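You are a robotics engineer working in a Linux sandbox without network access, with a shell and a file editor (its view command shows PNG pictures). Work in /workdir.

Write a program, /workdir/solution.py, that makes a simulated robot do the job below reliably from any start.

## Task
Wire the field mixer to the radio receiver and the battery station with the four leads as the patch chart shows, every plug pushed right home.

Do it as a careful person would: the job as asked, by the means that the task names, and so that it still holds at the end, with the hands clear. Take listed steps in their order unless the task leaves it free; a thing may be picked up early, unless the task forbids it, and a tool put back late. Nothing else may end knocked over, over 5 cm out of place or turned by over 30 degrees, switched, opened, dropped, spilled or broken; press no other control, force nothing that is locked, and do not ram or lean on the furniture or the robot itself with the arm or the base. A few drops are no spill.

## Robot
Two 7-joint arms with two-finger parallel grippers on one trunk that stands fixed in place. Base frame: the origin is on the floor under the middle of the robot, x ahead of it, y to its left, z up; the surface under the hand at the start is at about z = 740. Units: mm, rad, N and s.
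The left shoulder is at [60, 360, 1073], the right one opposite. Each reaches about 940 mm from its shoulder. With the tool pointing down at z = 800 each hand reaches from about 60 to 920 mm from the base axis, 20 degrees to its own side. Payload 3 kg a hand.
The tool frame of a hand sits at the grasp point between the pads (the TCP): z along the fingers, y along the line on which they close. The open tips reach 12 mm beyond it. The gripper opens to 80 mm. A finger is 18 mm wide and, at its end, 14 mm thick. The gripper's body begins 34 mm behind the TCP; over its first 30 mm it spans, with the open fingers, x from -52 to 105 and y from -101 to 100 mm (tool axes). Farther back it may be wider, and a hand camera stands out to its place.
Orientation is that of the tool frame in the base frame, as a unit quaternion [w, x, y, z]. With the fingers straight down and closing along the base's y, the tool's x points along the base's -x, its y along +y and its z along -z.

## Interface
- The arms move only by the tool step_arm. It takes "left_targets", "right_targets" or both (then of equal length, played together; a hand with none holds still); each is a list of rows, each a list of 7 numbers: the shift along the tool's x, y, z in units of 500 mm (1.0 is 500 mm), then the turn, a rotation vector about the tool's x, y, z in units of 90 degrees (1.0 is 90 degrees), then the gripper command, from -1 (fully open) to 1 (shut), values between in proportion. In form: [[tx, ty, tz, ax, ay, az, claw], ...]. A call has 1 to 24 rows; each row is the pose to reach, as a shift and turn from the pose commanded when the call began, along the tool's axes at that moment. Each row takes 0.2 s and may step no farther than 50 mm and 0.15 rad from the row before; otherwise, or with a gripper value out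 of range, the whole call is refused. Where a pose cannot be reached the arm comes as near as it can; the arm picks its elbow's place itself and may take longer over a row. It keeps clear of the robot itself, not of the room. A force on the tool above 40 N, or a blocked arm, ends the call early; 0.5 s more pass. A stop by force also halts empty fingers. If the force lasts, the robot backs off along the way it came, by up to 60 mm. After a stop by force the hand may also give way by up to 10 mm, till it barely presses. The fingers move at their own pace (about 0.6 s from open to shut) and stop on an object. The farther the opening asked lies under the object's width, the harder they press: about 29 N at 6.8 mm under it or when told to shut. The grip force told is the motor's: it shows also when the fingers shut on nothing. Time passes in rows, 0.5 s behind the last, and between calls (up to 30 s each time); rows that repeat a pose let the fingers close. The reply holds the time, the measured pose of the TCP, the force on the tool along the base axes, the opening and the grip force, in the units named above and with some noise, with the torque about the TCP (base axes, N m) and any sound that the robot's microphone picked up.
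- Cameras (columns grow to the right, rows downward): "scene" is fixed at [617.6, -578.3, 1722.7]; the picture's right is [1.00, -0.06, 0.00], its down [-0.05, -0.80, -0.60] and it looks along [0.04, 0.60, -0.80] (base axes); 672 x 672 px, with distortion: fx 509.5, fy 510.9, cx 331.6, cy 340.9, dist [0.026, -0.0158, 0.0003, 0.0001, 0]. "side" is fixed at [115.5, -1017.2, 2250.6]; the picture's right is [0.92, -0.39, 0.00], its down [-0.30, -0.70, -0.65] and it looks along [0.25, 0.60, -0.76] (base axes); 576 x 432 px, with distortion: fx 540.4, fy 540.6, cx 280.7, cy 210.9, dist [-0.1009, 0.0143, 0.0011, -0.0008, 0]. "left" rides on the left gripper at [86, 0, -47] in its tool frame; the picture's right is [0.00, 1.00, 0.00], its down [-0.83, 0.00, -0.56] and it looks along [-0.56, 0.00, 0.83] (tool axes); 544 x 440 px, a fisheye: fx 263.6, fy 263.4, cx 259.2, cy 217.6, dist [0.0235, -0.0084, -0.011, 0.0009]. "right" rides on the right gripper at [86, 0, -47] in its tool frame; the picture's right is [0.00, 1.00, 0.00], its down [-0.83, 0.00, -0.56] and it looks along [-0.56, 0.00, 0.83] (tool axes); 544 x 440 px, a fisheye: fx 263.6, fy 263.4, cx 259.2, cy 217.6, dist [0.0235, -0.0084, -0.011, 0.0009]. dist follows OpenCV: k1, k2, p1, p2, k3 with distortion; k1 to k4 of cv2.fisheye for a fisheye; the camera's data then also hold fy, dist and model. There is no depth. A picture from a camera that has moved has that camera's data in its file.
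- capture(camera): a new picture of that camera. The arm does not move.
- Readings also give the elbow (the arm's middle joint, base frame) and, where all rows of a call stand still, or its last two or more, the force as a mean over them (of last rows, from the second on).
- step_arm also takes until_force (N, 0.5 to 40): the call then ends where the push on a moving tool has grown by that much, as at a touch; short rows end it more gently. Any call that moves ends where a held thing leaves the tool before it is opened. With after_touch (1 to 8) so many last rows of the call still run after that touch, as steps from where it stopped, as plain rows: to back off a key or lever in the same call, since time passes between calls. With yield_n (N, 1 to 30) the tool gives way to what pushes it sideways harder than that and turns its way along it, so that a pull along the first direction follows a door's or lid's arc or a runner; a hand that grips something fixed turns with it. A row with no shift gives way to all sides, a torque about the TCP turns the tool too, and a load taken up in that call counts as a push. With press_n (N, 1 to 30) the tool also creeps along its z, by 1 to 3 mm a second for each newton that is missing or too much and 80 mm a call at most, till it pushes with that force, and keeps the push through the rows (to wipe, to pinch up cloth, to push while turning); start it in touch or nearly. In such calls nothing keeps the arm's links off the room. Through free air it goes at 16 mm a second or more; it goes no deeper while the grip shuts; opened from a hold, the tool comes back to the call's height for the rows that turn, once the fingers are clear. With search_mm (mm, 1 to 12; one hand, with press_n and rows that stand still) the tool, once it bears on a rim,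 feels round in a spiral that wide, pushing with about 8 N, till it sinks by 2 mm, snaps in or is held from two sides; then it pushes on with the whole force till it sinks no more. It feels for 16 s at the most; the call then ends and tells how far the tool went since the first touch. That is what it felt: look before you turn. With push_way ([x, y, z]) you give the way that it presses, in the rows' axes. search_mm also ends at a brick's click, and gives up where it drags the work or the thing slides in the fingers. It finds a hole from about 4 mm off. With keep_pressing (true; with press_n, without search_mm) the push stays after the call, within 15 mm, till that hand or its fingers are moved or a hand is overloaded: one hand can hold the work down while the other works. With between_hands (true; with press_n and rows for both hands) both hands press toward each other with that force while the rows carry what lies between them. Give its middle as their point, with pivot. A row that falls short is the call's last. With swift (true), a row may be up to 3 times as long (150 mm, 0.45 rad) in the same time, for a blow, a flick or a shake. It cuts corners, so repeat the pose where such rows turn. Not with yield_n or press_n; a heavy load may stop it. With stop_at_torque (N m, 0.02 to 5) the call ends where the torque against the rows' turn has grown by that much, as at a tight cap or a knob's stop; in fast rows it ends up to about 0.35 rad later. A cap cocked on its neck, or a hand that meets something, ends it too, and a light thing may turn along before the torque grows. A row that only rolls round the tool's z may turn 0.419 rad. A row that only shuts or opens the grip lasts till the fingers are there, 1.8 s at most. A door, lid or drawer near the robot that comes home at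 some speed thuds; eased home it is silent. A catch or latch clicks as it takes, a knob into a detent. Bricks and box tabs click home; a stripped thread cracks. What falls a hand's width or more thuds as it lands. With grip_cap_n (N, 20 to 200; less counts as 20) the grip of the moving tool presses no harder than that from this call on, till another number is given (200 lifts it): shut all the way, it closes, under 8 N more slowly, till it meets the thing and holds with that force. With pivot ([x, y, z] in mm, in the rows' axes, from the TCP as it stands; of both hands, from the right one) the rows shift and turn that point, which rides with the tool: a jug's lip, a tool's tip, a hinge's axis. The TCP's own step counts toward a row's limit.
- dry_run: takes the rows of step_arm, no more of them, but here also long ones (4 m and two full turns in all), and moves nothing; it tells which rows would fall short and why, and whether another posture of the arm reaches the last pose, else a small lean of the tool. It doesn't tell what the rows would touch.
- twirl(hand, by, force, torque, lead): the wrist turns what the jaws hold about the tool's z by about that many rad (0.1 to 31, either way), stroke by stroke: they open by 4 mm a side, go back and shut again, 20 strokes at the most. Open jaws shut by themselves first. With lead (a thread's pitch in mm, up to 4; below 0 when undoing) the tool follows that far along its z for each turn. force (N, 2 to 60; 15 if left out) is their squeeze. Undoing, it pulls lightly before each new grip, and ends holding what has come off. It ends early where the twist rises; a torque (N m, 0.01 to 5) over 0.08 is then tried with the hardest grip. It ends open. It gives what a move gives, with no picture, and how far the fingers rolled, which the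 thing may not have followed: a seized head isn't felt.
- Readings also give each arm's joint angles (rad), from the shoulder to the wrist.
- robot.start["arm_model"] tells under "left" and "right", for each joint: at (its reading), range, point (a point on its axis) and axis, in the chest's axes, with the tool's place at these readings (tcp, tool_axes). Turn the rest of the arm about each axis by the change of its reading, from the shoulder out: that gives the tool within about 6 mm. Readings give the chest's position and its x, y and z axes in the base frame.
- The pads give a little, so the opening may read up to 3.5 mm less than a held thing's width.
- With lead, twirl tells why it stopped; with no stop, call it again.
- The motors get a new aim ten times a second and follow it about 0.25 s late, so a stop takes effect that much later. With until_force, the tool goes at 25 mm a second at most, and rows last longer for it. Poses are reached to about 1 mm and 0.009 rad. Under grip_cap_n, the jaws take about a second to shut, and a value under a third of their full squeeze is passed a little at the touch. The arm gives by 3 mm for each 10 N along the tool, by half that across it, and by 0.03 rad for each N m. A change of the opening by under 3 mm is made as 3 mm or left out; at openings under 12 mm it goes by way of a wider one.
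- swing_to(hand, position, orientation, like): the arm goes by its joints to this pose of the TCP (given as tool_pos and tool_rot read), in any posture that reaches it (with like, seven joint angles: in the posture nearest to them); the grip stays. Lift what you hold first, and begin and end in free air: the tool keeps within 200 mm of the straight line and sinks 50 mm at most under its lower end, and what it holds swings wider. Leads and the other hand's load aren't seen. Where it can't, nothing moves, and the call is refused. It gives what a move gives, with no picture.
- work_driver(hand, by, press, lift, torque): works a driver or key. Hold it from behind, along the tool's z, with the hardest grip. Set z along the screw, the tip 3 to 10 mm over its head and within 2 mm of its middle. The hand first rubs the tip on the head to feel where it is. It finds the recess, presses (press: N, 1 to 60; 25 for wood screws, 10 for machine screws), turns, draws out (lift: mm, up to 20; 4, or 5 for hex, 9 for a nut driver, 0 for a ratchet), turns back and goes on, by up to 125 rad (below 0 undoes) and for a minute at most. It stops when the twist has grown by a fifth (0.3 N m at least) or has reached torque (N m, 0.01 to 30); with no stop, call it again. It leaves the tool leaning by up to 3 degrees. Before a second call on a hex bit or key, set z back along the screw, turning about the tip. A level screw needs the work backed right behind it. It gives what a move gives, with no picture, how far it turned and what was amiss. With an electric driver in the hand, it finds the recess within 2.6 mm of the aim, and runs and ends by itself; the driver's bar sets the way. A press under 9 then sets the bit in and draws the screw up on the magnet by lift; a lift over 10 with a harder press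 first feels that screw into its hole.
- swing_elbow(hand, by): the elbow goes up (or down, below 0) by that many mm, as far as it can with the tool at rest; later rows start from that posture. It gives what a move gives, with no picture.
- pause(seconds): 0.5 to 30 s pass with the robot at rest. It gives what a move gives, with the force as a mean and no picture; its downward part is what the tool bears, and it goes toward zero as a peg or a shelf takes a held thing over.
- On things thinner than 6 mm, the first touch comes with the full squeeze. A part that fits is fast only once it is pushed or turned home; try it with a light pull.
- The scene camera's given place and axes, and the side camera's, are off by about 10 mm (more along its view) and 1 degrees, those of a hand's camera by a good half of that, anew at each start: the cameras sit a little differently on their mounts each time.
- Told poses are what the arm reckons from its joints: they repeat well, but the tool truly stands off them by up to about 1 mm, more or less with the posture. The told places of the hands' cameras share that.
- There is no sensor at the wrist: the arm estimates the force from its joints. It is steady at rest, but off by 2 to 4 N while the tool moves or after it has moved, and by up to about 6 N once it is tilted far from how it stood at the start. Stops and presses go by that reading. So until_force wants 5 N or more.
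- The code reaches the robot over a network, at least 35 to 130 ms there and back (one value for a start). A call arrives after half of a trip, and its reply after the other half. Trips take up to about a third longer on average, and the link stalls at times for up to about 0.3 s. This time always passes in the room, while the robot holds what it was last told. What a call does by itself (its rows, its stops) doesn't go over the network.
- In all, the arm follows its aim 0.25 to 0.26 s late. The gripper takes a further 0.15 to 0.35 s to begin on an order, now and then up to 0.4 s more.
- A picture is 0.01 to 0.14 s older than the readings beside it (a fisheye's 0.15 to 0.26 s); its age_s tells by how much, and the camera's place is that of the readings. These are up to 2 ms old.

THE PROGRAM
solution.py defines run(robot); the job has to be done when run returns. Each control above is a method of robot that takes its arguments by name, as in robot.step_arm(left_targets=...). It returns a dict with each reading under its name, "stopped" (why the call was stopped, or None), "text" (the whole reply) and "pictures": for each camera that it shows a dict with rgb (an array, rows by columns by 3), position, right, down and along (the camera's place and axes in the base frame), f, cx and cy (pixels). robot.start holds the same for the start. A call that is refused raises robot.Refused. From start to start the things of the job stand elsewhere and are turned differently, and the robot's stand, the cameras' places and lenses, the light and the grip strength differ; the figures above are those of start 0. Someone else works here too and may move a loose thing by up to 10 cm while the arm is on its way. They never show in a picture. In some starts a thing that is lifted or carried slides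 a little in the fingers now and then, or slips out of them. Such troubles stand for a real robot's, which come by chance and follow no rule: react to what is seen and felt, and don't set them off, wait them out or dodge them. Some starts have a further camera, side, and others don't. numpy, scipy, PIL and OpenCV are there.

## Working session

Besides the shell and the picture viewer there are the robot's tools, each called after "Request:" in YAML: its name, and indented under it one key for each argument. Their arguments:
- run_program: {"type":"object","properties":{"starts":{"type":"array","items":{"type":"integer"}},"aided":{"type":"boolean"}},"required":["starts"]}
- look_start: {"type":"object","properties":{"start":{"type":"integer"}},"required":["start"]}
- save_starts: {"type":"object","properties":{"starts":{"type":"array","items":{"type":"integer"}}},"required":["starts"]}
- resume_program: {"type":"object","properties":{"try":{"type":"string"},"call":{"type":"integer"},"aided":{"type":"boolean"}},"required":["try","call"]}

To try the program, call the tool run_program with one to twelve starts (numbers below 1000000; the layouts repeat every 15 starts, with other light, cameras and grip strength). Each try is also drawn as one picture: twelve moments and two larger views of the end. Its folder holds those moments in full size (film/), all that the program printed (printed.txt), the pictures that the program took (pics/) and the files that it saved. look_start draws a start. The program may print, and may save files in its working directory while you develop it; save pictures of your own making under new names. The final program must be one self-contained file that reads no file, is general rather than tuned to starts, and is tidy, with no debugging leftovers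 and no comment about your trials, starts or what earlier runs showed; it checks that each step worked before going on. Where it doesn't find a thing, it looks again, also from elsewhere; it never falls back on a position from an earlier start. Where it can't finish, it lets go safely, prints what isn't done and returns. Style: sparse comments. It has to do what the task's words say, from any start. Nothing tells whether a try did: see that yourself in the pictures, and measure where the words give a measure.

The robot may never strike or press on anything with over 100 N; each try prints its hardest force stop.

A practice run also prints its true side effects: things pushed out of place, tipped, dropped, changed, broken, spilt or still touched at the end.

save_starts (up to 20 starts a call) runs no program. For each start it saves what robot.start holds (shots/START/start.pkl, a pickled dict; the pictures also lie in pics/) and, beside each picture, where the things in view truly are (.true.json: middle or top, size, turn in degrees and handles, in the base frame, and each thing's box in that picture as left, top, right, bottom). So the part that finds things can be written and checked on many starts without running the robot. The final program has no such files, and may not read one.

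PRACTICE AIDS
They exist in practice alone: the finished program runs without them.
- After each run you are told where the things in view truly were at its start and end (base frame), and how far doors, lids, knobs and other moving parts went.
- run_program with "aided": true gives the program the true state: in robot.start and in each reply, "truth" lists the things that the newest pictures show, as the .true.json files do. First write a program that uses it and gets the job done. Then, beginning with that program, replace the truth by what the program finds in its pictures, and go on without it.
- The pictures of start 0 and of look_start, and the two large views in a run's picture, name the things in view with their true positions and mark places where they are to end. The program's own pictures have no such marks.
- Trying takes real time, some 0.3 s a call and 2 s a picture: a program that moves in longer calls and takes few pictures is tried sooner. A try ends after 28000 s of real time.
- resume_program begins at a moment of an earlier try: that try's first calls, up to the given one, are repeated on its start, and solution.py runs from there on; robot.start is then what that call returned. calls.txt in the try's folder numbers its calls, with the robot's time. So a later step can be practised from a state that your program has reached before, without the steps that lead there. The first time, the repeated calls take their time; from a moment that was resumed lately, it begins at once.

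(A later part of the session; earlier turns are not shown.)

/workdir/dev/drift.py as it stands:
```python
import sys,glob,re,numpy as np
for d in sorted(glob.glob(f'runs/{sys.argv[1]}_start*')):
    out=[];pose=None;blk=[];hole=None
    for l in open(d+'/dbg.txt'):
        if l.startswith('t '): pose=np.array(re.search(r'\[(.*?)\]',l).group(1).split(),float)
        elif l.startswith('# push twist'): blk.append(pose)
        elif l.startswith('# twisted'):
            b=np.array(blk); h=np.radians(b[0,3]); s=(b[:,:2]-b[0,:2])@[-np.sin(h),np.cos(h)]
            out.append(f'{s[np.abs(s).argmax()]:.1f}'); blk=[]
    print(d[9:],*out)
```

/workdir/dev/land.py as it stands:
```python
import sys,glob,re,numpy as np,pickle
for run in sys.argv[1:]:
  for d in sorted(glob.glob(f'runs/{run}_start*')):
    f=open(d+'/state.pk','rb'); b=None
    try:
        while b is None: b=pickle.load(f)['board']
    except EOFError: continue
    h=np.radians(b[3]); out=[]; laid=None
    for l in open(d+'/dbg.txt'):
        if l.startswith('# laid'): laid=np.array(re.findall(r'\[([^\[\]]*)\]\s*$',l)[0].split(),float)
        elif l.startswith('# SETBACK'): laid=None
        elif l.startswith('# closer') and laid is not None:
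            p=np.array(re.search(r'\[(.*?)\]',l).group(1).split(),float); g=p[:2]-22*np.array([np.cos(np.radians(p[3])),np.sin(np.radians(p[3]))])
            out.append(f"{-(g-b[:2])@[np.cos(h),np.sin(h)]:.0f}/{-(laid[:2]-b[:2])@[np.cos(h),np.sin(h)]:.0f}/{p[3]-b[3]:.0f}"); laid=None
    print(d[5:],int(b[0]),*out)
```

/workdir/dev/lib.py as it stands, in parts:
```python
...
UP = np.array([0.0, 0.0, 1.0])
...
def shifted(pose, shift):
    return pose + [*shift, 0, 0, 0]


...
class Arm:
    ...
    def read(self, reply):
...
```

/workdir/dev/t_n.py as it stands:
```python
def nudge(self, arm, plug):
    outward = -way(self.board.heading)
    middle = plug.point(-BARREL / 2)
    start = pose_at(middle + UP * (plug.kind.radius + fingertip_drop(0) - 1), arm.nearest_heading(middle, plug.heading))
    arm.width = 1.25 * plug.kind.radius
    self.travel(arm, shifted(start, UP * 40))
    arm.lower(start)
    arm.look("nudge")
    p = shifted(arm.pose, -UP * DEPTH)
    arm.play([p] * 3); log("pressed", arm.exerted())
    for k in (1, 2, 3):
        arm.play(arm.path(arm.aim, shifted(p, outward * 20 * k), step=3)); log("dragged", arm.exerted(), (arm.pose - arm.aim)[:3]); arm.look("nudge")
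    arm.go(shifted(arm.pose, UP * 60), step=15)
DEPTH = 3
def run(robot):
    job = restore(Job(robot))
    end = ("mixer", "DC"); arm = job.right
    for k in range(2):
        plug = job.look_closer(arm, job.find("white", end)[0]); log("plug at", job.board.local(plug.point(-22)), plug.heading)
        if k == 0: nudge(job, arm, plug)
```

Request:
resume_program:
  try: "runs/039_start24004"
  call: 216

```text
start 24004: the program ran to its end; ended at 403 s after 32 calls; force stops 0; side effects: none; picture: runs/041_start24004/film.png
truly, at the start (base frame, mm): red lead middle [701.0, 829.0, 743.0]; red plug middle [689.0, 697.0, 747.0], turned 2.0 degrees; red plug middle [731.0, 700.0, 747.0], turned 2.0 degrees; blue lead middle [449.0, 703.0, 743.0]; blue plug middle [436.0, 571.0, 747.0], turned 2.0 degrees; blue plug middle [478.0, 574.0, 747.0], turned 2.0 degrees; yellow lead middle [772.0, -414.0, 743.0]; yellow plug middle [751.0, -291.0, 746.0], turned -179.0 degrees; yellow plug middle [793.0, -291.0, 746.0], turned -179.0 degrees; white lead middle [668.0, -407.0, 743.0]; white plug middle [642.0, -287.0, 746.0], turned -177.0 degrees; white plug middle [684.0, -286.0, 746.0], turned -177.0 degrees; battery station middle [771.0, -46.0, 797.0], turned -89.0 degrees; work board middle [682.0, 203.0, 745.0], turned -89.0 degrees; field mixer middle [767.0, 204.0, 793.0], turned -89.0 degrees
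truly, at the end (base frame, mm): red lead middle [701.0, 829.0, 743.0]; red plug middle [689.0, 697.0, 747.0], turned 2.0 degrees; red plug middle [731.0, 700.0, 747.0], turned 2.0 degrees; blue lead middle [449.0, 703.0, 743.0]; blue plug middle [436.0, 571.0, 747.0], turned 2.0 degrees; blue plug middle [478.0, 574.0, 747.0], turned 2.0 degrees; yellow lead middle [772.0, -414.0, 743.0]; yellow plug middle [751.0, -291.0, 746.0], turned -179.0 degrees; yellow plug middle [793.0, -291.0, 746.0], turned -179.0 degrees; white lead middle [548.0, -21.0, 755.0]; white plug middle [512.0, 157.0, 746.0], turned -12.0 degrees; white plug middle [709.0, -82.0, 791.0], turned -172.0 degrees; work board middle [682.0, 203.0, 745.0], turned -89.0 degrees; field mixer middle [767.0, 205.0, 793.0], turned -89.0 degrees; battery station middle [772.0, -46.0, 797.0], turned -89.0 degrees; radio receiver middle [763.0, 460.0, 826.0], turned -89.0 degrees
```

```bash
cd /workdir; grep -E "^# (plug at|pressed|dragged|lower|push down)" runs/041_start24004/dbg.txt | cut -c1-150; cd dev; python u.py 41 0.7 3 above nudge
```

```text
# plug at (np.float64(-46.59328942325107), np.float64(190.86966550344886)) 77.36
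# push down -2 2.23 [-0.3  0.4 -0.4]
# push down 0.50 1.03 [-0.5  0.  -2.7]
# push down 3 0.93 [ 1.9  2.9 -8.9]
# lower 0.93 [-0.55 -0.11  1.63 -0.03  0.29  0.36] [ 0.1 -2.2  0.7] 
# pressed [ 1.8  1.3 -3.9]
# dragged [-1.4 -2.8 -4.2] [0.9  1.49 3.3 ]
# dragged [ 0.3 -2.4 -2.5] [-0.5   1.68  1.7 ]
# dragged [-0.5  0.   1. ] [-0.3  -0.33  0.3 ]
# plug at (np.float64(-50.56967269062004), np.float64(206.0146701681831)) 79.42
```

View /workdir/dev/a.png

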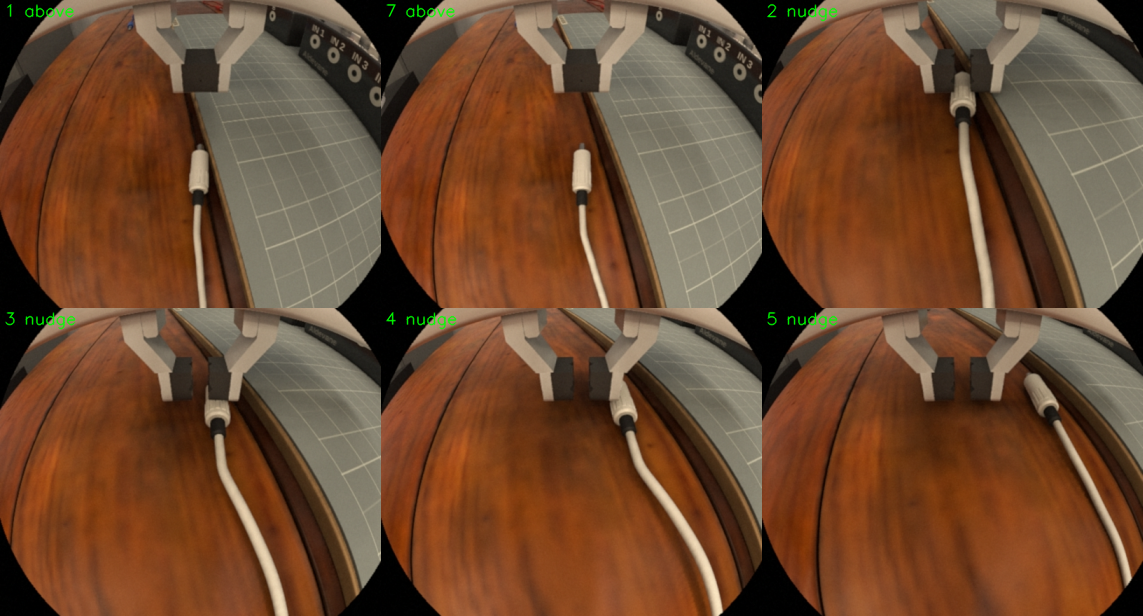

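```bash
cd /workdir/dev; python - <<'E'
s=open('t_n.py').read()
s=s.replace("1.25 * plug.kind.radius","2 * plug.kind.radius + 2").replace("DEPTH = 3","DEPTH = 1.2")
s=s.replace("shifted(p, outward * 20 * k), step=3)","shifted(p, outward * 15 * k - UP * (0, 0, 5, 8)[k]), step=2)")
open('t_n.py','w').write(s)
E
python build.py debug 39:24004 216 t_n.py
```

```text
(no output)
```

Request:
resume_program:
  try: "runs/039_start24004"
  call: 216

```text
start 24004: the program ran to its end; ended at 403 s after 32 calls; force stops 1, the hardest at 40 N; side effects: none; picture: runs/042_start24004/film.png
truly, at the start (base frame, mm): red lead middle [701.0, 829.0, 743.0]; red plug middle [689.0, 697.0, 747.0], turned 2.0 degrees; red plug middle [731.0, 700.0, 747.0], turned 2.0 degrees; blue lead middle [449.0, 703.0, 743.0]; blue plug middle [436.0, 571.0, 747.0], turned 2.0 degrees; blue plug middle [478.0, 574.0, 747.0], turned 2.0 degrees; yellow lead middle [772.0, -414.0, 743.0]; yellow plug middle [751.0, -291.0, 746.0], turned -179.0 degrees; yellow plug middle [793.0, -291.0, 746.0], turned -179.0 degrees; white lead middle [668.0, -407.0, 743.0]; white plug middle [642.0, -287.0, 746.0], turned -177.0 degrees; white plug middle [684.0, -286.0, 746.0], turned -177.0 degrees; battery station middle [771.0, -46.0, 797.0], turned -89.0 degrees; work board middle [682.0, 203.0, 745.0], turned -89.0 degrees; field mixer middle [767.0, 204.0, 793.0], turned -89.0 degrees
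truly, at the end (base frame, mm): red lead middle [701.0, 829.0, 743.0]; red plug middle [689.0, 697.0, 747.0], turned 2.0 degrees; red plug middle [731.0, 700.0, 747.0], turned 2.0 degrees; blue lead middle [449.0, 703.0, 743.0]; blue plug middle [436.0, 571.0, 747.0], turned 2.0 degrees; blue plug middle [478.0, 574.0, 747.0], turned 2.0 degrees; yellow lead middle [772.0, -414.0, 743.0]; yellow plug middle [751.0, -291.0, 746.0], turned -179.0 degrees; yellow plug middle [793.0, -291.0, 746.0], turned -179.0 degrees; white lead middle [549.0, -17.0, 755.0]; white plug middle [519.0, 161.0, 747.0], turned -19.0 degrees; white plug middle [709.0, -82.0, 791.0], turned -171.0 degrees; work board middle [682.0, 203.0, 745.0], turned -89.0 degrees; field mixer middle [767.0, 205.0, 793.0], turned -89.0 degrees; battery station middle [772.0, -46.0, 797.0], turned -89.0 degrees; radio receiver middle [763.0, 460.0, 826.0], turned -89.0 degrees
```

```bash
cd /workdir; grep -E "^# (plug at|pressed|dragged|lower|push down)" runs/042_start24004/dbg.txt | cut -c1-150; cd dev; python u.py 42 0.7 3 above nudge
```

```text
# plug at (np.float64(-46.528982812670904), np.float64(190.89756596951133)) 77.50
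# push down -2 2.03 [-0.7  0.  -0.1]
# push down 0.50 0.93 [-0.6 -0.4 -2.2]
# push down 3 0.93 [ 1.7  2.  -8.5]
# lower 0.93 [ 0.09 -0.08  1.83  0.16  0.07  0.09] [-0.1 -2.1  0.5] 
# pressed [-0.3 -0.7  0.1]
# dragged [-1.4 -2.  -2.1] [0.1  0.54 1.1 ]
# dragged [ -1.2  -3.1 -10.1] [1.   2.08 5.7 ]
# dragged [-0.8 -0.5 -0.7] [0. 0. 0.]
# plug at (np.float64(-46.11412564278151), np.float64(199.12240662997203)) 81.00
```

View /workdir/dev/a.png

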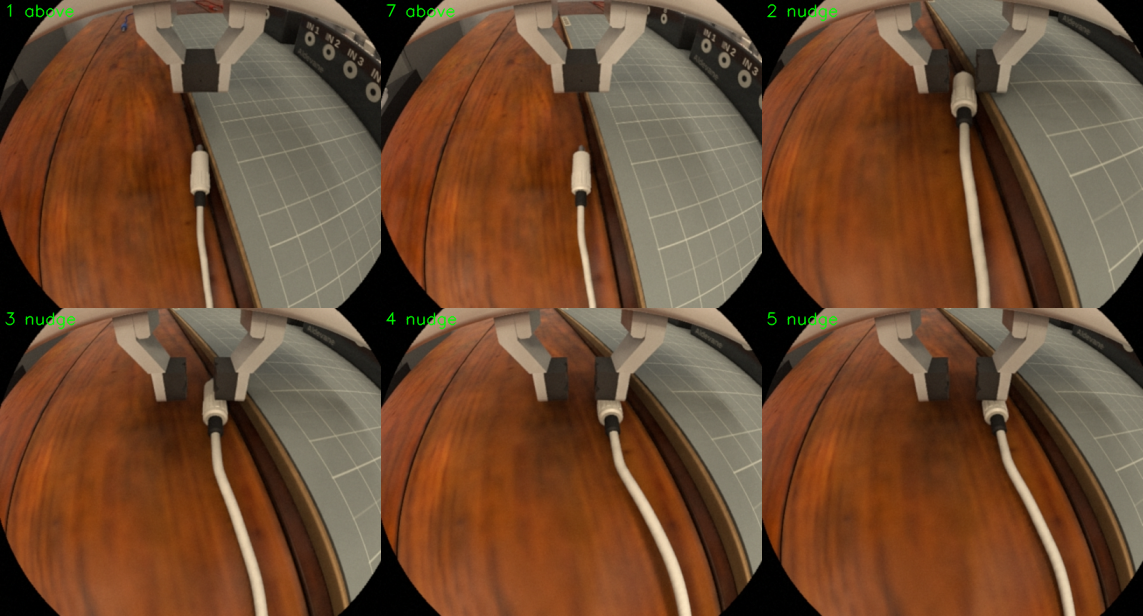

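```bash
cd /workdir/dev; python build.py debug
```

```text
(no output)
```

Request:
run_program:
  starts: [24004,30000,33003,35009,2031,4057,5061,40013,41020,42014,43018,44024]
  aided: false

```text
start 24004: the program ran to its end; ended at 1362 s after 810 calls; force stops 0; side effects: none; picture: runs/043_start24004/film.png
truly, at the start (base frame, mm): red lead middle [701.0, 829.0, 743.0]; red plug middle [689.0, 697.0, 747.0], turned 2.0 degrees; red plug middle [731.0, 700.0, 747.0], turned 2.0 degrees; blue lead middle [449.0, 703.0, 743.0]; blue plug middle [436.0, 571.0, 747.0], turned 2.0 degrees; blue plug middle [478.0, 574.0, 747.0], turned 2.0 degrees; yellow lead middle [772.0, -414.0, 743.0]; yellow plug middle [751.0, -291.0, 746.0], turned -179.0 degrees; yellow plug middle [793.0, -291.0, 746.0], turned -179.0 degrees; white lead middle [668.0, -407.0, 743.0]; white plug middle [642.0, -287.0, 746.0], turned -177.0 degrees; white plug middle [684.0, -286.0, 746.0], turned -177.0 degrees; battery station middle [771.0, -46.0, 797.0], turned -89.0 degrees; work board middle [682.0, 203.0, 745.0], turned -89.0 degrees; field mixer middle [767.0, 204.0, 793.0], turned -89.0 degrees
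truly, at the end (base frame, mm): red lead middle [598.0, 391.0, 776.0]; red plug middle [713.0, 299.0, 791.0], turned 93.0 degrees; blue lead middle [600.0, 322.0, 769.0]; blue plug middle [719.0, 219.0, 791.0], turned -86.0 degrees; blue plug middle [713.0, 429.0, 791.0], turned 118.0 degrees; yellow lead middle [615.0, 88.0, 784.0]; yellow plug middle [712.0, -11.0, 791.0], turned -89.0 degrees; yellow plug middle [718.0, 139.0, 791.0], turned 95.0 degrees; white lead middle [654.0, 16.0, 776.0]; white plug middle [719.0, 98.0, 791.0], turned -87.0 degrees; white plug middle [711.0, -81.0, 791.0], turned -80.0 degrees; radio receiver middle [767.0, 460.0, 826.0], turned -89.0 degrees
Setback: no loose white plug is in sight.
Setback: no loose white plug is in sight.
Setback: the white plug has slid in the fingers.
Setback: the right hand was stopped: stopped in row 8 (right hand): the held thing left the tool; the commanded pose is now the measured one.
Setback: the white plug has slid in the fingers.
Setback: the yellow plug has slid in the fingers.

start 30000: the program ran to its end; ended at 856 s after 495 calls; force stops 1, the hardest at 40 N; side effects: none; picture: runs/043_start30000/film.png
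truly, at the start (base frame, mm): red lead middle [612.0, 847.0, 743.0]; red plug middle [650.0, 720.0, 747.0], turned 24.0 degrees; red plug middle [688.0, 738.0, 747.0], turned 24.0 degrees; blue lead middle [483.0, 786.0, 743.0]; blue plug middle [537.0, 665.0, 747.0], turned 32.0 degrees; blue plug middle [572.0, 688.0, 747.0], turned 32.0 degrees; yellow lead middle [851.0, -386.0, 743.0]; yellow plug middle [849.0, -261.0, 746.0], turned 173.0 degrees; yellow plug middle [891.0, -267.0, 746.0], turned 173.0 degrees; white lead middle [644.0, -414.0, 743.0]; white plug middle [671.0, -294.0, 746.0], turned 158.0 degrees; white plug middle [709.0, -310.0, 746.0], turned 158.0 degrees; battery station middle [741.0, -38.0, 797.0], turned -88.0 degrees; radio receiver middle [722.0, 466.0, 826.0], turned -88.0 degrees; work board middle [647.0, 208.0, 745.0], turned -88.0 degrees; field mixer middle [732.0, 211.0, 793.0], turned -88.0 degrees
truly, at the end (base frame, mm): red lead middle [556.0, 398.0, 779.0]; red plug middle [670.0, 502.0, 791.0], turned 95.0 degrees; red plug middle [677.0, 309.0, 791.0], turned 92.0 degrees; blue lead middle [564.0, 322.0, 770.0]; blue plug middle [674.0, 432.0, 791.0], turned 98.0 degrees; blue plug middle [679.0, 229.0, 791.0], turned 91.0 degrees; yellow lead middle [566.0, 71.0, 778.0]; yellow plug middle [680.0, -5.0, 791.0], turned 90.0 degrees; yellow plug middle [674.0, 149.0, 791.0], turned 93.0 degrees; white lead middle [577.0, 36.0, 778.0]; white plug middle [680.0, -75.0, 791.0], turned -76.0 degrees; white plug middle [673.0, 109.0, 791.0], turned 92.0 degrees; radio receiver middle [726.0, 465.0, 826.0], turned -87.0 degrees

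start 33003: the program ran to its end; ended at 863 s after 492 calls; force stops 0; side effects: none; picture: runs/043_start33003/film.png
truly, at the start (base frame, mm): red lead middle [637.0, 915.0, 743.0]; red plug middle [624.0, 783.0, 747.0], turned 2.0 degrees; red plug middle [666.0, 786.0, 747.0], turned 2.0 degrees; blue lead middle [489.0, 828.0, 743.0]; blue plug middle [428.0, 710.0, 747.0], turned -20.0 degrees; blue plug middle [468.0, 697.0, 747.0], turned -20.0 degrees; yellow lead middle [786.0, -275.0, 745.0]; yellow plug middle [836.0, -161.0, 746.0], turned 146.0 degrees; yellow plug middle [870.0, -185.0, 746.0], turned 147.0 degrees; white lead middle [776.0, -301.0, 744.0]; white plug middle [690.0, -211.0, 746.0], turned -147.0 degrees; white plug middle [728.0, -189.0, 746.0], turned -55.0 degrees; battery station middle [754.0, 33.0, 797.0], turned -91.0 degrees; field mixer middle [758.0, 283.0, 793.0], turned -91.0 degrees; work board middle [673.0, 284.0, 745.0], turned -91.0 degrees; radio receiver middle [762.0, 538.0, 826.0], turned -91.0 degrees
truly, at the end (base frame, mm): red lead middle [593.0, 478.0, 783.0]; red plug middle [712.0, 577.0, 791.0], turned 94.0 degrees; red plug middle [709.0, 384.0, 791.0], turned 89.0 degrees; blue lead middle [596.0, 403.0, 771.0]; blue plug middle [712.0, 507.0, 791.0], turned 93.0 degrees; blue plug middle [707.0, 304.0, 791.0], turned 88.0 degrees; yellow lead middle [592.0, 148.0, 776.0]; yellow plug middle [695.0, 69.0, 791.0], turned 87.0 degrees; yellow plug middle [698.0, 224.0, 791.0], turned 89.0 degrees; white lead middle [593.0, 95.0, 777.0]; white plug middle [692.0, -1.0, 791.0], turned 80.0 degrees; white plug middle [695.0, 184.0, 791.0], turned 89.0 degrees; radio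 receiver middle [766.0, 537.0, 826.0], turned -90.0 degrees
truly, parts that move: lens case lid turns from 0 (shut) to 100 (open) degrees: 100 at the start, 100 to 100 on the way, 100 at the end

start 35009: the program ran to its end; ended at 862 s after 502 calls; force stops 0; side effects: none; picture: runs/043_start35009/film.png
truly, at the start (base frame, mm): red lead middle [717.0, 829.0, 743.0]; red plug middle [699.0, 697.0, 747.0], turned 0.0 degrees; red plug middle [741.0, 699.0, 747.0], turned 0.0 degrees; blue lead middle [455.0, 866.0, 743.0]; blue plug middle [420.0, 738.0, 747.0], turned -8.0 degrees; blue plug middle [462.0, 733.0, 747.0], turned -8.0 degrees; yellow lead middle [847.0, -331.0, 743.0]; yellow plug middle [813.0, -211.0, 746.0], turned -173.0 degrees; yellow plug middle [855.0, -207.0, 746.0], turned -173.0 degrees; white lead middle [730.0, -357.0, 743.0]; white plug middle [727.0, -234.0, 746.0], turned 172.0 degrees; white plug middle [769.0, -240.0, 746.0], turned 172.0 degrees
truly, at the end (base frame, mm): red lead middle [567.0, 436.0, 775.0]; red plug middle [684.0, 539.0, 791.0], turned 95.0 degrees; red plug middle [682.0, 343.0, 791.0], turned 89.0 degrees; blue lead middle [565.0, 369.0, 768.0]; blue plug middle [682.0, 263.0, 791.0], turned -99.0 degrees; blue plug middle [683.0, 469.0, 791.0], turned 99.0 degrees; yellow lead middle [562.0, 110.0, 778.0]; yellow plug middle [673.0, 29.0, 791.0], turned 88.0 degrees; yellow plug middle [674.0, 183.0, 791.0], turned 90.0 degrees; white lead middle [572.0, 75.0, 779.0]; white plug middle [669.0, -41.0, 791.0], turned -82.0 degrees; white plug middle [671.0, 143.0, 791.0], turned 89.0 degrees; radio receiver middle [737.0, 498.0, 826.0], turned -91.0 degrees
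Setback: the left hand was stopped: stopped in row 4 (left hand): the held thing left the tool; the commanded pose is now the measured one.

start 2031: the program ran to its end; ended at 891 s after 495 calls; force stops 0; side effects: none; picture: runs/043_start2031/film.png
truly, at the start (base frame, mm): red lead middle [683.0, 864.0, 743.0]; red plug middle [692.0, 737.0, 747.0], turned 11.0 degrees; red plug middle [733.0, 736.0, 747.0], turned 17.0 degrees; blue lead middle [619.0, 870.0, 743.0]; blue plug middle [602.0, 738.0, 747.0], turned 0.0 degrees; blue plug middle [644.0, 740.0, 747.0], turned 2.0 degrees; yellow lead middle [823.0, -394.0, 743.0]; yellow plug middle [864.0, -276.0, 746.0], turned 153.0 degrees; yellow plug middle [901.0, -296.0, 746.0], turned 153.0 degrees; white lead middle [660.0, -417.0, 743.0]; white plug middle [658.0, -294.0, 746.0], turned 172.0 degrees; white plug middle [699.0, -301.0, 746.0], turned 172.0 degrees; battery station middle [730.0, -24.0, 797.0], turned -89.0 degrees; work board middle [642.0, 225.0, 745.0], turned -89.0 degrees; radio receiver middle [724.0, 481.0, 826.0], turned -89.0 degrees; field mixer middle [727.0, 226.0, 793.0], turned -89.0 degrees
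truly, at the end (base frame, mm): red lead middle [557.0, 418.0, 780.0]; red plug middle [672.0, 520.0, 791.0], turned 94.0 degrees; red plug middle [675.0, 325.0, 791.0], turned 91.0 degrees; blue lead middle [562.0, 342.0, 770.0]; blue plug middle [674.0, 450.0, 791.0], turned 95.0 degrees; blue plug middle [676.0, 246.0, 791.0], turned 90.0 degrees; yellow lead middle [570.0, 107.0, 780.0]; yellow plug middle [670.0, 10.0, 791.0], turned -85.0 degrees; yellow plug middle [669.0, 165.0, 791.0], turned 91.0 degrees; white lead middle [570.0, 58.0, 770.0]; white plug middle [669.0, -59.0, 791.0], turned 12.0 degrees; white plug middle [667.0, 126.0, 791.0], turned 90.0 degrees; radio receiver middle [727.0, 481.0, 826.0], turned -89.0 degrees

start 4057: the program ran to its end; ended at 930 s after 531 calls; force stops 0; side effects: none; picture: runs/043_start4057/film.png
truly, at the start (base frame, mm): red lead middle [640.0, 894.0, 743.0]; red plug middle [693.0, 773.0, 747.0], turned 31.0 degrees; red plug middle [729.0, 795.0, 747.0], turned 31.0 degrees; blue lead middle [487.0, 882.0, 743.0]; blue plug middle [488.0, 749.0, 747.0], turned 8.0 degrees; blue plug middle [530.0, 756.0, 747.0], turned 8.0 degrees; yellow lead middle [863.0, -340.0, 743.0]; yellow plug middle [816.0, -225.0, 746.0], turned -166.0 degrees; yellow plug middle [857.0, -216.0, 746.0], turned -166.0 degrees; white lead middle [719.0, -339.0, 743.0]; white plug middle [672.0, -225.0, 746.0], turned -167.0 degrees; white plug middle [713.0, -216.0, 746.0], turned -167.0 degrees; battery station middle [768.0, -5.0, 797.0], turned -89.0 degrees
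truly, at the end (base frame, mm): red lead middle [591.0, 435.0, 780.0]; red plug middle [706.0, 538.0, 791.0], turned 98.0 degrees; red plug middle [711.0, 344.0, 791.0], turned 91.0 degrees; blue lead middle [598.0, 362.0, 769.0]; blue plug middle [707.0, 468.0, 791.0], turned -89.0 degrees; blue plug middle [712.0, 264.0, 791.0], turned 84.0 degrees; yellow lead middle [602.0, 105.0, 776.0]; yellow plug middle [708.0, 29.0, 791.0], turned 88.0 degrees; yellow plug middle [705.0, 184.0, 791.0], turned 91.0 degrees; white lead middle [605.0, 52.0, 777.0]; white plug middle [707.0, -41.0, 791.0], turned 79.0 degrees; white plug middle [703.0, 144.0, 791.0], turned 92.0 degrees; radio receiver middle [761.0, 500.0, 826.0], turned -89.0 degrees
Setback: the blue plug has slid in the fingers.

start 5061: the program ran to its end; ended at 927 s after 539 calls; force stops 0; side effects: none; picture: runs/043_start5061/film.png
truly, at the start (base frame, mm): red lead middle [683.0, 863.0, 743.0]; red plug middle [692.0, 736.0, 747.0], turned 11.0 degrees; red plug middle [733.0, 736.0, 747.0], turned 17.0 degrees; blue lead middle [619.0, 870.0, 743.0]; blue plug middle [602.0, 738.0, 747.0], turned 0.0 degrees; blue plug middle [644.0, 740.0, 747.0], turned 2.0 degrees; yellow lead middle [823.0, -394.0, 743.0]; yellow plug middle [864.0, -276.0, 746.0], turned 153.0 degrees; yellow plug middle [901.0, -297.0, 746.0], turned 153.0 degrees; white lead middle [660.0, -417.0, 743.0]; white plug middle [658.0, -294.0, 746.0], turned 172.0 degrees; white plug middle [699.0, -301.0, 746.0], turned 172.0 degrees; battery station middle [730.0, -24.0, 797.0], turned -89.0 degrees; field mixer middle [727.0, 226.0, 793.0], turned -89.0 degrees
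truly, at the end (base frame, mm): red lead middle [571.0, 425.0, 769.0]; red plug middle [676.0, 523.0, 791.0], turned -91.0 degrees; red plug middle [675.0, 325.0, 791.0], turned 91.0 degrees; blue lead middle [563.0, 345.0, 770.0]; blue plug middle [675.0, 453.0, 791.0], turned 108.0 degrees; blue plug middle [676.0, 245.0, 791.0], turned 90.0 degrees; yellow lead middle [559.0, 89.0, 778.0]; yellow plug middle [670.0, 9.0, 791.0], turned 87.0 degrees; yellow plug middle [669.0, 165.0, 791.0], turned 91.0 degrees; white lead middle [568.0, 53.0, 779.0]; white plug middle [669.0, -60.0, 791.0], turned -72.0 degrees; white plug middle [667.0, 125.0, 791.0], turned 90.0 degrees; radio receiver middle [730.0, 482.0, 826.0], turned -91.0 degrees
Setback: the red plug has slid in the fingers.

start 40013: the program ran to its end; ended at 825 s after 476 calls; force stops 0; side effects: none; picture: runs/043_start40013/film.png
truly, at the start (base frame, mm): red lead middle [725.0, 810.0, 743.0]; red plug middle [749.0, 680.0, 747.0], turned 18.0 degrees; red plug middle [788.0, 694.0, 747.0], turned 18.0 degrees; blue lead middle [543.0, 807.0, 743.0]; blue plug middle [492.0, 685.0, 747.0], turned -15.0 degrees; blue plug middle [532.0, 675.0, 747.0], turned -15.0 degrees; yellow lead middle [823.0, -402.0, 743.0]; yellow plug middle [804.0, -279.0, 746.0], turned -180.0 degrees; yellow plug middle [846.0, -280.0, 746.0], turned -180.0 degrees; white lead middle [676.0, -396.0, 743.0]; white plug middle [710.0, -278.0, 746.0], turned 155.0 degrees; white plug middle [747.0, -296.0, 746.0], turned 155.0 degrees; work board middle [718.0, 197.0, 745.0], turned -92.0 degrees
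truly, at the end (base frame, mm): red lead middle [641.0, 396.0, 780.0]; red plug middle [762.0, 493.0, 791.0], turned 89.0 degrees; red plug middle [754.0, 296.0, 791.0], turned 88.0 degrees; blue lead middle [642.0, 319.0, 770.0]; blue plug middle [759.0, 423.0, 791.0], turned 90.0 degrees; blue plug middle [752.0, 216.0, 791.0], turned 88.0 degrees; yellow lead middle [634.0, 63.0, 776.0]; yellow plug middle [737.0, -18.0, 791.0], turned 85.0 degrees; yellow plug middle [741.0, 137.0, 791.0], turned 88.0 degrees; white lead middle [635.0, 10.0, 777.0]; white plug middle [732.0, -87.0, 791.0], turned 65.0 degrees; white plug middle [738.0, 97.0, 791.0], turned 89.0 degrees

start 41020: the program ran to its end; ended at 858 s after 495 calls; force stops 0; side effects: none; picture: runs/043_start41020/film.png
truly, at the start (base frame, mm): red lead middle [645.0, 879.0, 743.0]; red plug middle [675.0, 749.0, 747.0], turned 20.0 degrees; red plug middle [714.0, 765.0, 747.0], turned 21.0 degrees; blue lead middle [575.0, 767.0, 743.0]; blue plug middle [489.0, 666.0, 747.0], turned -33.0 degrees; blue plug middle [525.0, 644.0, 747.0], turned -33.0 degrees; yellow lead middle [872.0, -298.0, 743.0]; yellow plug middle [799.0, -197.0, 746.0], turned -152.0 degrees; yellow plug middle [837.0, -178.0, 746.0], turned -152.0 degrees; white lead middle [746.0, -304.0, 743.0]; white plug middle [708.0, -187.0, 746.0], turned -171.0 degrees; white plug middle [750.0, -181.0, 746.0], turned -171.0 degrees; battery station middle [805.0, 21.0, 797.0], turned -91.0 degrees
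truly, at the end (base frame, mm): red lead middle [650.0, 473.0, 778.0]; red plug middle [765.0, 572.0, 791.0], turned 89.0 degrees; red plug middle [757.0, 372.0, 791.0], turned 89.0 degrees; blue lead middle [647.0, 395.0, 769.0]; blue plug middle [761.0, 502.0, 791.0], turned 94.0 degrees; blue plug middle [756.0, 292.0, 791.0], turned 89.0 degrees; yellow lead middle [641.0, 136.0, 776.0]; yellow plug middle [746.0, 57.0, 791.0], turned 86.0 degrees; yellow plug middle [747.0, 212.0, 791.0], turned 89.0 degrees; white lead middle [643.0, 83.0, 777.0]; white plug middle [743.0, -13.0, 791.0], turned 80.0 degrees; white plug middle [745.0, 172.0, 791.0], turned 90.0 degrees

start 42014: the program ran to its end; ended at 869 s after 506 calls; force stops 0; side effects: none; picture: runs/043_start42014/film.png
truly, at the start (base frame, mm): red lead middle [717.0, 829.0, 743.0]; red plug middle [699.0, 697.0, 747.0], turned 0.0 degrees; red plug middle [741.0, 699.0, 747.0], turned 0.0 degrees; blue lead middle [455.0, 866.0, 743.0]; blue plug middle [420.0, 738.0, 747.0], turned -8.0 degrees; blue plug middle [462.0, 733.0, 747.0], turned -8.0 degrees; yellow lead middle [847.0, -331.0, 743.0]; yellow plug middle [813.0, -211.0, 746.0], turned -173.0 degrees; yellow plug middle [855.0, -207.0, 746.0], turned -173.0 degrees; white lead middle [730.0, -357.0, 743.0]; white plug middle [727.0, -234.0, 746.0], turned 172.0 degrees; white plug middle [769.0, -240.0, 746.0], turned 172.0 degrees; battery station middle [731.0, -7.0, 797.0], turned -90.0 degrees; radio receiver middle [734.0, 498.0, 826.0], turned -90.0 degrees; work board middle [648.0, 243.0, 745.0], turned -90.0 degrees; field mixer middle [733.0, 243.0, 793.0], turned -90.0 degrees
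truly, at the end (base frame, mm): red lead middle [573.0, 444.0, 780.0]; red plug middle [694.0, 541.0, 791.0], turned 94.0 degrees; red plug middle [682.0, 343.0, 791.0], turned 90.0 degrees; blue lead middle [574.0, 366.0, 770.0]; blue plug middle [691.0, 471.0, 791.0], turned 91.0 degrees; blue plug middle [682.0, 263.0, 791.0], turned 89.0 degrees; yellow lead middle [563.0, 109.0, 778.0]; yellow plug middle [672.0, 28.0, 791.0], turned 88.0 degrees; yellow plug middle [673.0, 183.0, 791.0], turned 90.0 degrees; white lead middle [570.0, 54.0, 777.0]; white plug middle [670.0, -41.0, 791.0], turned 75.0 degrees; white plug middle [671.0, 143.0, 791.0], turned 90.0 degrees; radio receiver middle [747.0, 499.0, 826.0], turned -93.0 degrees

start 43018: the program ran to its end; ended at 860 s after 490 calls; force stops 0; side effects: none; picture: runs/043_start43018/film.png
truly, at the start (base frame, mm): red lead middle [697.0, 894.0, 743.0]; red plug middle [705.0, 761.0, 747.0], turned 11.0 degrees; red plug middle [746.0, 771.0, 747.0], turned 11.0 degrees; blue lead middle [505.0, 904.0, 743.0]; blue plug middle [548.0, 778.0, 747.0], turned 26.0 degrees; blue plug middle [585.0, 798.0, 747.0], turned 27.0 degrees; yellow lead middle [798.0, -331.0, 743.0]; yellow plug middle [782.0, -207.0, 746.0], turned 179.0 degrees; yellow plug middle [824.0, -209.0, 746.0], turned 179.0 degrees; white lead middle [702.0, -361.0, 743.0]; white plug middle [686.0, -239.0, 746.0], turned 178.0 degrees; white plug middle [728.0, -241.0, 746.0], turned 178.0 degrees; battery station middle [770.0, 27.0, 797.0], turned -88.0 degrees
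truly, at the end (base frame, mm): red lead middle [584.0, 462.0, 781.0]; red plug middle [697.0, 568.0, 791.0], turned 104.0 degrees; red plug middle [704.0, 374.0, 791.0], turned 92.0 degrees; blue lead middle [591.0, 388.0, 770.0]; blue plug middle [700.0, 498.0, 791.0], turned 100.0 degrees; blue plug middle [708.0, 294.0, 791.0], turned 92.0 degrees; yellow lead middle [601.0, 132.0, 776.0]; yellow plug middle [710.0, 59.0, 791.0], turned 89.0 degrees; yellow plug middle [703.0, 214.0, 791.0], turned 93.0 degrees; white lead middle [607.0, 80.0, 777.0]; white plug middle [710.0, -11.0, 791.0], turned 78.0 degrees; white plug middle [703.0, 173.0, 791.0], turned 93.0 degrees; radio receiver middle [753.0, 531.0, 826.0], turned -87.0 degrees

start 44024: the program ran to its end; ended at 866 s after 485 calls; force stops 0; side effects: none; picture: runs/043_start44024/film.png
truly, at the start (base frame, mm): red lead middle [717.0, 829.0, 743.0]; red plug middle [699.0, 697.0, 747.0], turned 0.0 degrees; red plug middle [741.0, 698.0, 747.0], turned 0.0 degrees; blue lead middle [456.0, 865.0, 743.0]; blue plug middle [421.0, 737.0, 747.0], turned -8.0 degrees; blue plug middle [462.0, 733.0, 747.0], turned -8.0 degrees; yellow lead middle [846.0, -331.0, 743.0]; yellow plug middle [813.0, -211.0, 746.0], turned -173.0 degrees; yellow plug middle [855.0, -207.0, 746.0], turned -173.0 degrees; white lead middle [730.0, -357.0, 743.0]; white plug middle [727.0, -234.0, 746.0], turned 172.0 degrees; white plug middle [768.0, -240.0, 746.0], turned 172.0 degrees; battery station middle [731.0, -7.0, 797.0], turned -90.0 degrees; field mixer middle [733.0, 243.0, 793.0], turned -90.0 degrees; work board middle [648.0, 243.0, 745.0], turned -90.0 degrees
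truly, at the end (base frame, mm): red lead middle [566.0, 439.0, 780.0]; red plug middle [684.0, 539.0, 791.0], turned 93.0 degrees; red plug middle [682.0, 343.0, 791.0], turned 90.0 degrees; blue lead middle [570.0, 363.0, 770.0]; blue plug middle [683.0, 469.0, 791.0], turned 93.0 degrees; blue plug middle [681.0, 263.0, 791.0], turned 89.0 degrees; yellow lead middle [574.0, 124.0, 782.0]; yellow plug middle [672.0, 27.0, 791.0], turned -84.0 degrees; yellow plug middle [673.0, 183.0, 791.0], turned 89.0 degrees; white lead middle [573.0, 78.0, 773.0]; white plug middle [670.0, -43.0, 791.0], turned -67.0 degrees; white plug middle [670.0, 144.0, 791.0], turned 88.0 degrees; radio receiver middle [738.0, 498.0, 826.0], turned -91.0 degrees
```

```bash
cd /workdir; python dev/land.py 043; python dev/drift.py 043; grep -E "^# (=====|SETBACK|pic|closer|plugs|held |laid|gap|twisted)" runs/043_start24004/dbg.txt | cut -c1-130 | sed -n 22,112p | grep -v "pic.*\(panel\|aim\|check\)"
```

```text
043_start2031 678 264/215/133 272/224/137 293/215/-104 280/215/-113
043_start24004 716 287/215/112 291/235/103 272/228/139 263/215/-87 290/215/-115
043_start30000 682 261/215/130 285/215/113 285/215/-105 274/215/-108
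043_start33003 709 277/231/136 306/263/153 283/215/-102 281/215/-111
043_start35009 683 263/215/131 292/235/114 282/235/-95 300/235/-115
043_start40013 753 263/215/131 285/242/144 277/215/-102 258/215/-103
043_start4057 713 264/215/132 274/246/138 314/235/-113 298/235/-113
043_start41020 758 283/246/139 295/277/148 278/215/-102 253/215/-129
043_start42014 684 259/215/130 296/235/119 278/215/-104 275/215/-115
043_start43018 710 271/223/134 295/256/149 280/215/-102 271/215/-109
043_start44024 683 257/215/129 284/235/142 280/215/-103 262/215/-105
043_start5061 678 261/215/130 290/224/119 286/215/-104 282/235/-141
start2031 -0.4 0.3 0.6 0.1 -0.6 0.3 0.3 -0.3
start24004 -0.2 -2.8 -0.3 -0.4 0.4 -0.2 -1.0 0.2 0.6 -0.4
start30000 0.3 -0.3 0.3 0.2 -3.0 0.1 0.5 -0.5
start33003 -0.2 -0.3 0.2 0.1 -1.4 0.4 0.6 0.4
start35009 -0.4 -0.5 0.7 -0.1 -0.6 -0.2 0.5 -0.2
start40013 -0.4 -0.2 0.7 0.4 0.3 -0.5 1.3 -0.4
start4057 -0.2 -0.2 0.4 0.2 -0.6 0.2 0.4 -0.2
start41020 -0.6 0.2 -0.3 -0.2 -0.6 -0.4 2.9 1.9 0.3
start42014 -0.3 0.1 -0.3 -0.2 -0.4 0.4 3.2 0.6 0.5
start43018 -0.4 -0.1 -0.3 -0.3 -0.5 0.4 -0.1 -0.3
start44024 -0.9 -0.3 0.4 0.3 -0.3 0.4 1.2 -0.3
start5061 -0.4 -0.2 -0.2 -0.2 -0.4 -0.3 2.8 -0.2
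# ===== advance [('station', 'DC')] call 48
# pic 20 find white right
# plugs white [(array([ 683., -271.,  745.,   92.]), 1.02), (array([ 641., -273.,  745.,   92.]), 1.02)]
# pic 21 above right
# plugs white [(array([ 683., -269.,  745.,   92.]), 1.0), (array([ 641., -271.,  745.,   92.]), 0.98)]
# closer [ 640.5  -272.02  745.28   92.21    0.  ] 0.85 False []
# pic 22 hang scene
# pic 23 laid scene
# laid [] [ 502.36  131.49 1239.28]
# held [21.76  0.88 -7.09  0.24  3.97] share 0.88 rise 1.74 tilt 2.97 10.80 []
# twisted 5 -2.61 True
# ===== advance [('station', 'DC')] call 91
# gap white 0.29 share 0.91 true []
# ===== advance [('mixer', 'DC')] call 93
# pic 27 find white right
# plugs white [(array([423.,  99., 745., 114.]), 1.01)]
# pic 28 above right
# plugs white [(array([421., 102., 745., 114.]), 0.98)]
# closer [422.08 100.51 745.28 113.07   0.  ] 0.97 False []
# ===== advance [('mixer', 'DC')] call 111
# pic 29 find white left
# plugs white [(array([459.,  93., 745.,  98.]), 1.01)]
# pic 30 above left
# plugs white [(array([458.,  94., 745.,  98.]), 0.99)]
# closer [457.83  92.31 745.28  98.46   0.  ] 0.94 False []
# held [21.76  0.69 -2.9   0.43 -3.57] share 0.81 rise 3.81 tilt -4.57 10.50 []
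# twisted 12 -7.30 False
# ===== advance [('mixer', 'DC')] call 155
# gap white -9.89 share 0.29 true []
# gap white -9.94 share 0.35 true []
# ===== advance [('mixer', 'DC')] call 165
# pic 36 find white left
# plugs white []
# pic 37 find white left
# plugs white []
# pic 38 find white right
# plugs white []
# pic 39 find white left
# plugs white []
# pic 40 find white right
# plugs white []
# pic 41 find white right
# plugs white []
# pic 42 find white left
# plugs white []
# pic 43 find white left
# plugs white []
# pic 44 find white left
# plugs white []
# gap white 11.64 share 0.24 true []
# gap white -10.18 share 0.32 true []
# gap white 0.00 share 0.85 true []
# SETBACK no loose white plug is in sight
# pic 49 setback scene
# ===== advance [('mixer', 'DC')] call 219
# pic 50 find white left
# plugs white []
# pic 51 find white left
# plugs white []
# pic 52 find white right
# plugs white []
# pic 53 find white left
# plugs white []
# pic 54 find white right
# plugs white []
# pic 55 find white right
# plugs white []
# pic 56 find white left
# plugs white []
# pic 57 find white left
# plugs white []
# pic 58 find white left
# plugs white []
# gap white 1.80 share 0.18 true []
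# gap white -10.02 share 0.38 true []
```

```bash
cd /workdir; grep -E "^# (pic|push|hole|SETBACK|gap|=====|held |search)" runs/043_start24004/dbg.txt | awk '/pic 31/{on=1} on' | grep -v "find\|plugs" | cut -c1-130 | head -75; cd dev; python u.py 43:24004 0.9 3 32 33 35 36 47 49
```

```text
# pic 31 panel left
# pic 32 aim left
# held [21.76  0.69 -2.9   0.43 -3.57] share 0.81 rise 3.81 tilt -4.57 10.50 []
# hole [717.96 104.   790.55] [-0.    0.12 -0.18] [717.27 203.88 790.73   0.4 ]
# push 11.86 [ 0.3  0.5 -1.1] [ 0.37 -0.53  0.1 ] 
# push 9.76 [ 0.4  0.7 -1.3] [ 0.77 -0.71  0.2 ] 
# push 7.87 [ 0.3 -0.8 -0.4] [ 1.37 -0.2   0.1 ] 
# push 6.97 [ 7.5 -1.  -2.4] [ 2.97 -0.18  0.1 ] 
# push 6.97 [10.2 -1.1 -3.6] [ 3.83 -0.11  0.37] 
# push twist 6.48 [11.7  0.9 -0.7] [3.7  0.41 1.13] False 
# push twist 6.08 [6.2 3.1 1.3] [3.47 0.59 0.54] False 
# push twist 5.08 [9.1 1.4 0.4] [4.21 0.37 0.92] False 
# push twist 3.68 [10.7 -0.3 -2. ] [ 3.95 -0.02  1.19] False 
# push twist 3.39 [10.7  0.   1.2] [4.57 0.44 1.54] False 
# push twist 2.19 [10.1  0.5 -1. ] [4.51 0.55 1.39] False 
# push twist 0.48 [ 9.5  1.5 -2.3] [4.35 0.25 1.31] False 
# push twist -1.12 [ 9.8  1.8 -1.5] [4.47 0.64 1.67] False 
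# push twist -2.71 [11.2  3.2 -0.8] [4.49 0.6  1.29] False 
# push twist -4.01 [ 9.8  2.8 -0.4] [4.42 0.47 0.82] False 
# push twist -5.71 [ 9.1  2.7 -1.5] [4.34 0.75 1.09] False 
# push twist -7.30 [10.1  1.6 -0.8] [4.57 0.82 1.24] False 
# ===== advance [('mixer', 'DC')] call 155
# pic 33 check left
# gap white -9.89 share 0.29 true []
# pic 34 panel left
# pic 35 check left
# gap white -9.94 share 0.35 true []
# ===== advance [('mixer', 'DC')] call 165
# pic 45 check left
# gap white 11.64 share 0.24 true []
# pic 46 panel left
# pic 47 check left
# gap white -10.18 share 0.32 true []
# pic 48 check right
# gap white 0.00 share 0.85 true []
# SETBACK no loose white plug is in sight
# pic 49 setback scene
# ===== advance [('mixer', 'DC')] call 219
# pic 59 check left
# gap white 1.80 share 0.18 true []
# pic 60 panel left
# pic 61 check left
# gap white -10.02 share 0.38 true []
# pic 62 check right
# gap white 0.11 share 0.88 true []
# SETBACK no loose white plug is in sight
# pic 63 setback scene
# ===== advance [('mixer', 'DC')] call 275
# pic 64 check right
# gap white 0.05 share 0.91 true []
# pic 65 regrip right
# push pull 0.87 [-1.9 -0.1  2.9] [-2.18  0.33 -0.18]
# push pull 3.28 [-3.1 -0.8  3.9] [-2.24  0.17 -0.28]
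# push pull 6.58 [0.5 1.6 3.7] [-1.05  0.53 -0.48]
# push pull 9.37 [0.3 1.3 0.7] [-1.25  0.66 -1.08]
# push pull 13.07 [0.4 1.  1. ] [-0.55  0.6  -0.98]
# push pull 15.57 [0.7 0.6 2.4] [-1.05  0.84 -1.08]
# pic 66 hang scene
# pic 67 laid scene
# pic 68 panel right
# pic 69 aim right
# held [20.87  0.79 -2.78 -0.1   9.18] share 0.88 rise 3.13 tilt 7.03 10.80 []
# SETBACK the white plug has slid in the fingers
# pic 70 setback scene
# ===== advance [('station', 'DC')] call 309
# pic 72 above right
# push down -2 1.49 [ 0.3 -0.4 -0.3]
# push down 0.50 0.99 [ 1.3  0.9 -5.3]
# SETBACK the right hand was stopped: stopped in row 8 (right hand): the held thing left the tool; the commanded pose is now the m
# pic 73 setback scene
# ===== advance [('station', 'DC')] call 327
# pic 75 above right
# push down -2 1.79 [-0.3  0.3 -0.7]
# push down 0.50 1.19 [ 0.7  1.5 -5.3]
# pic 76 hang scene
```

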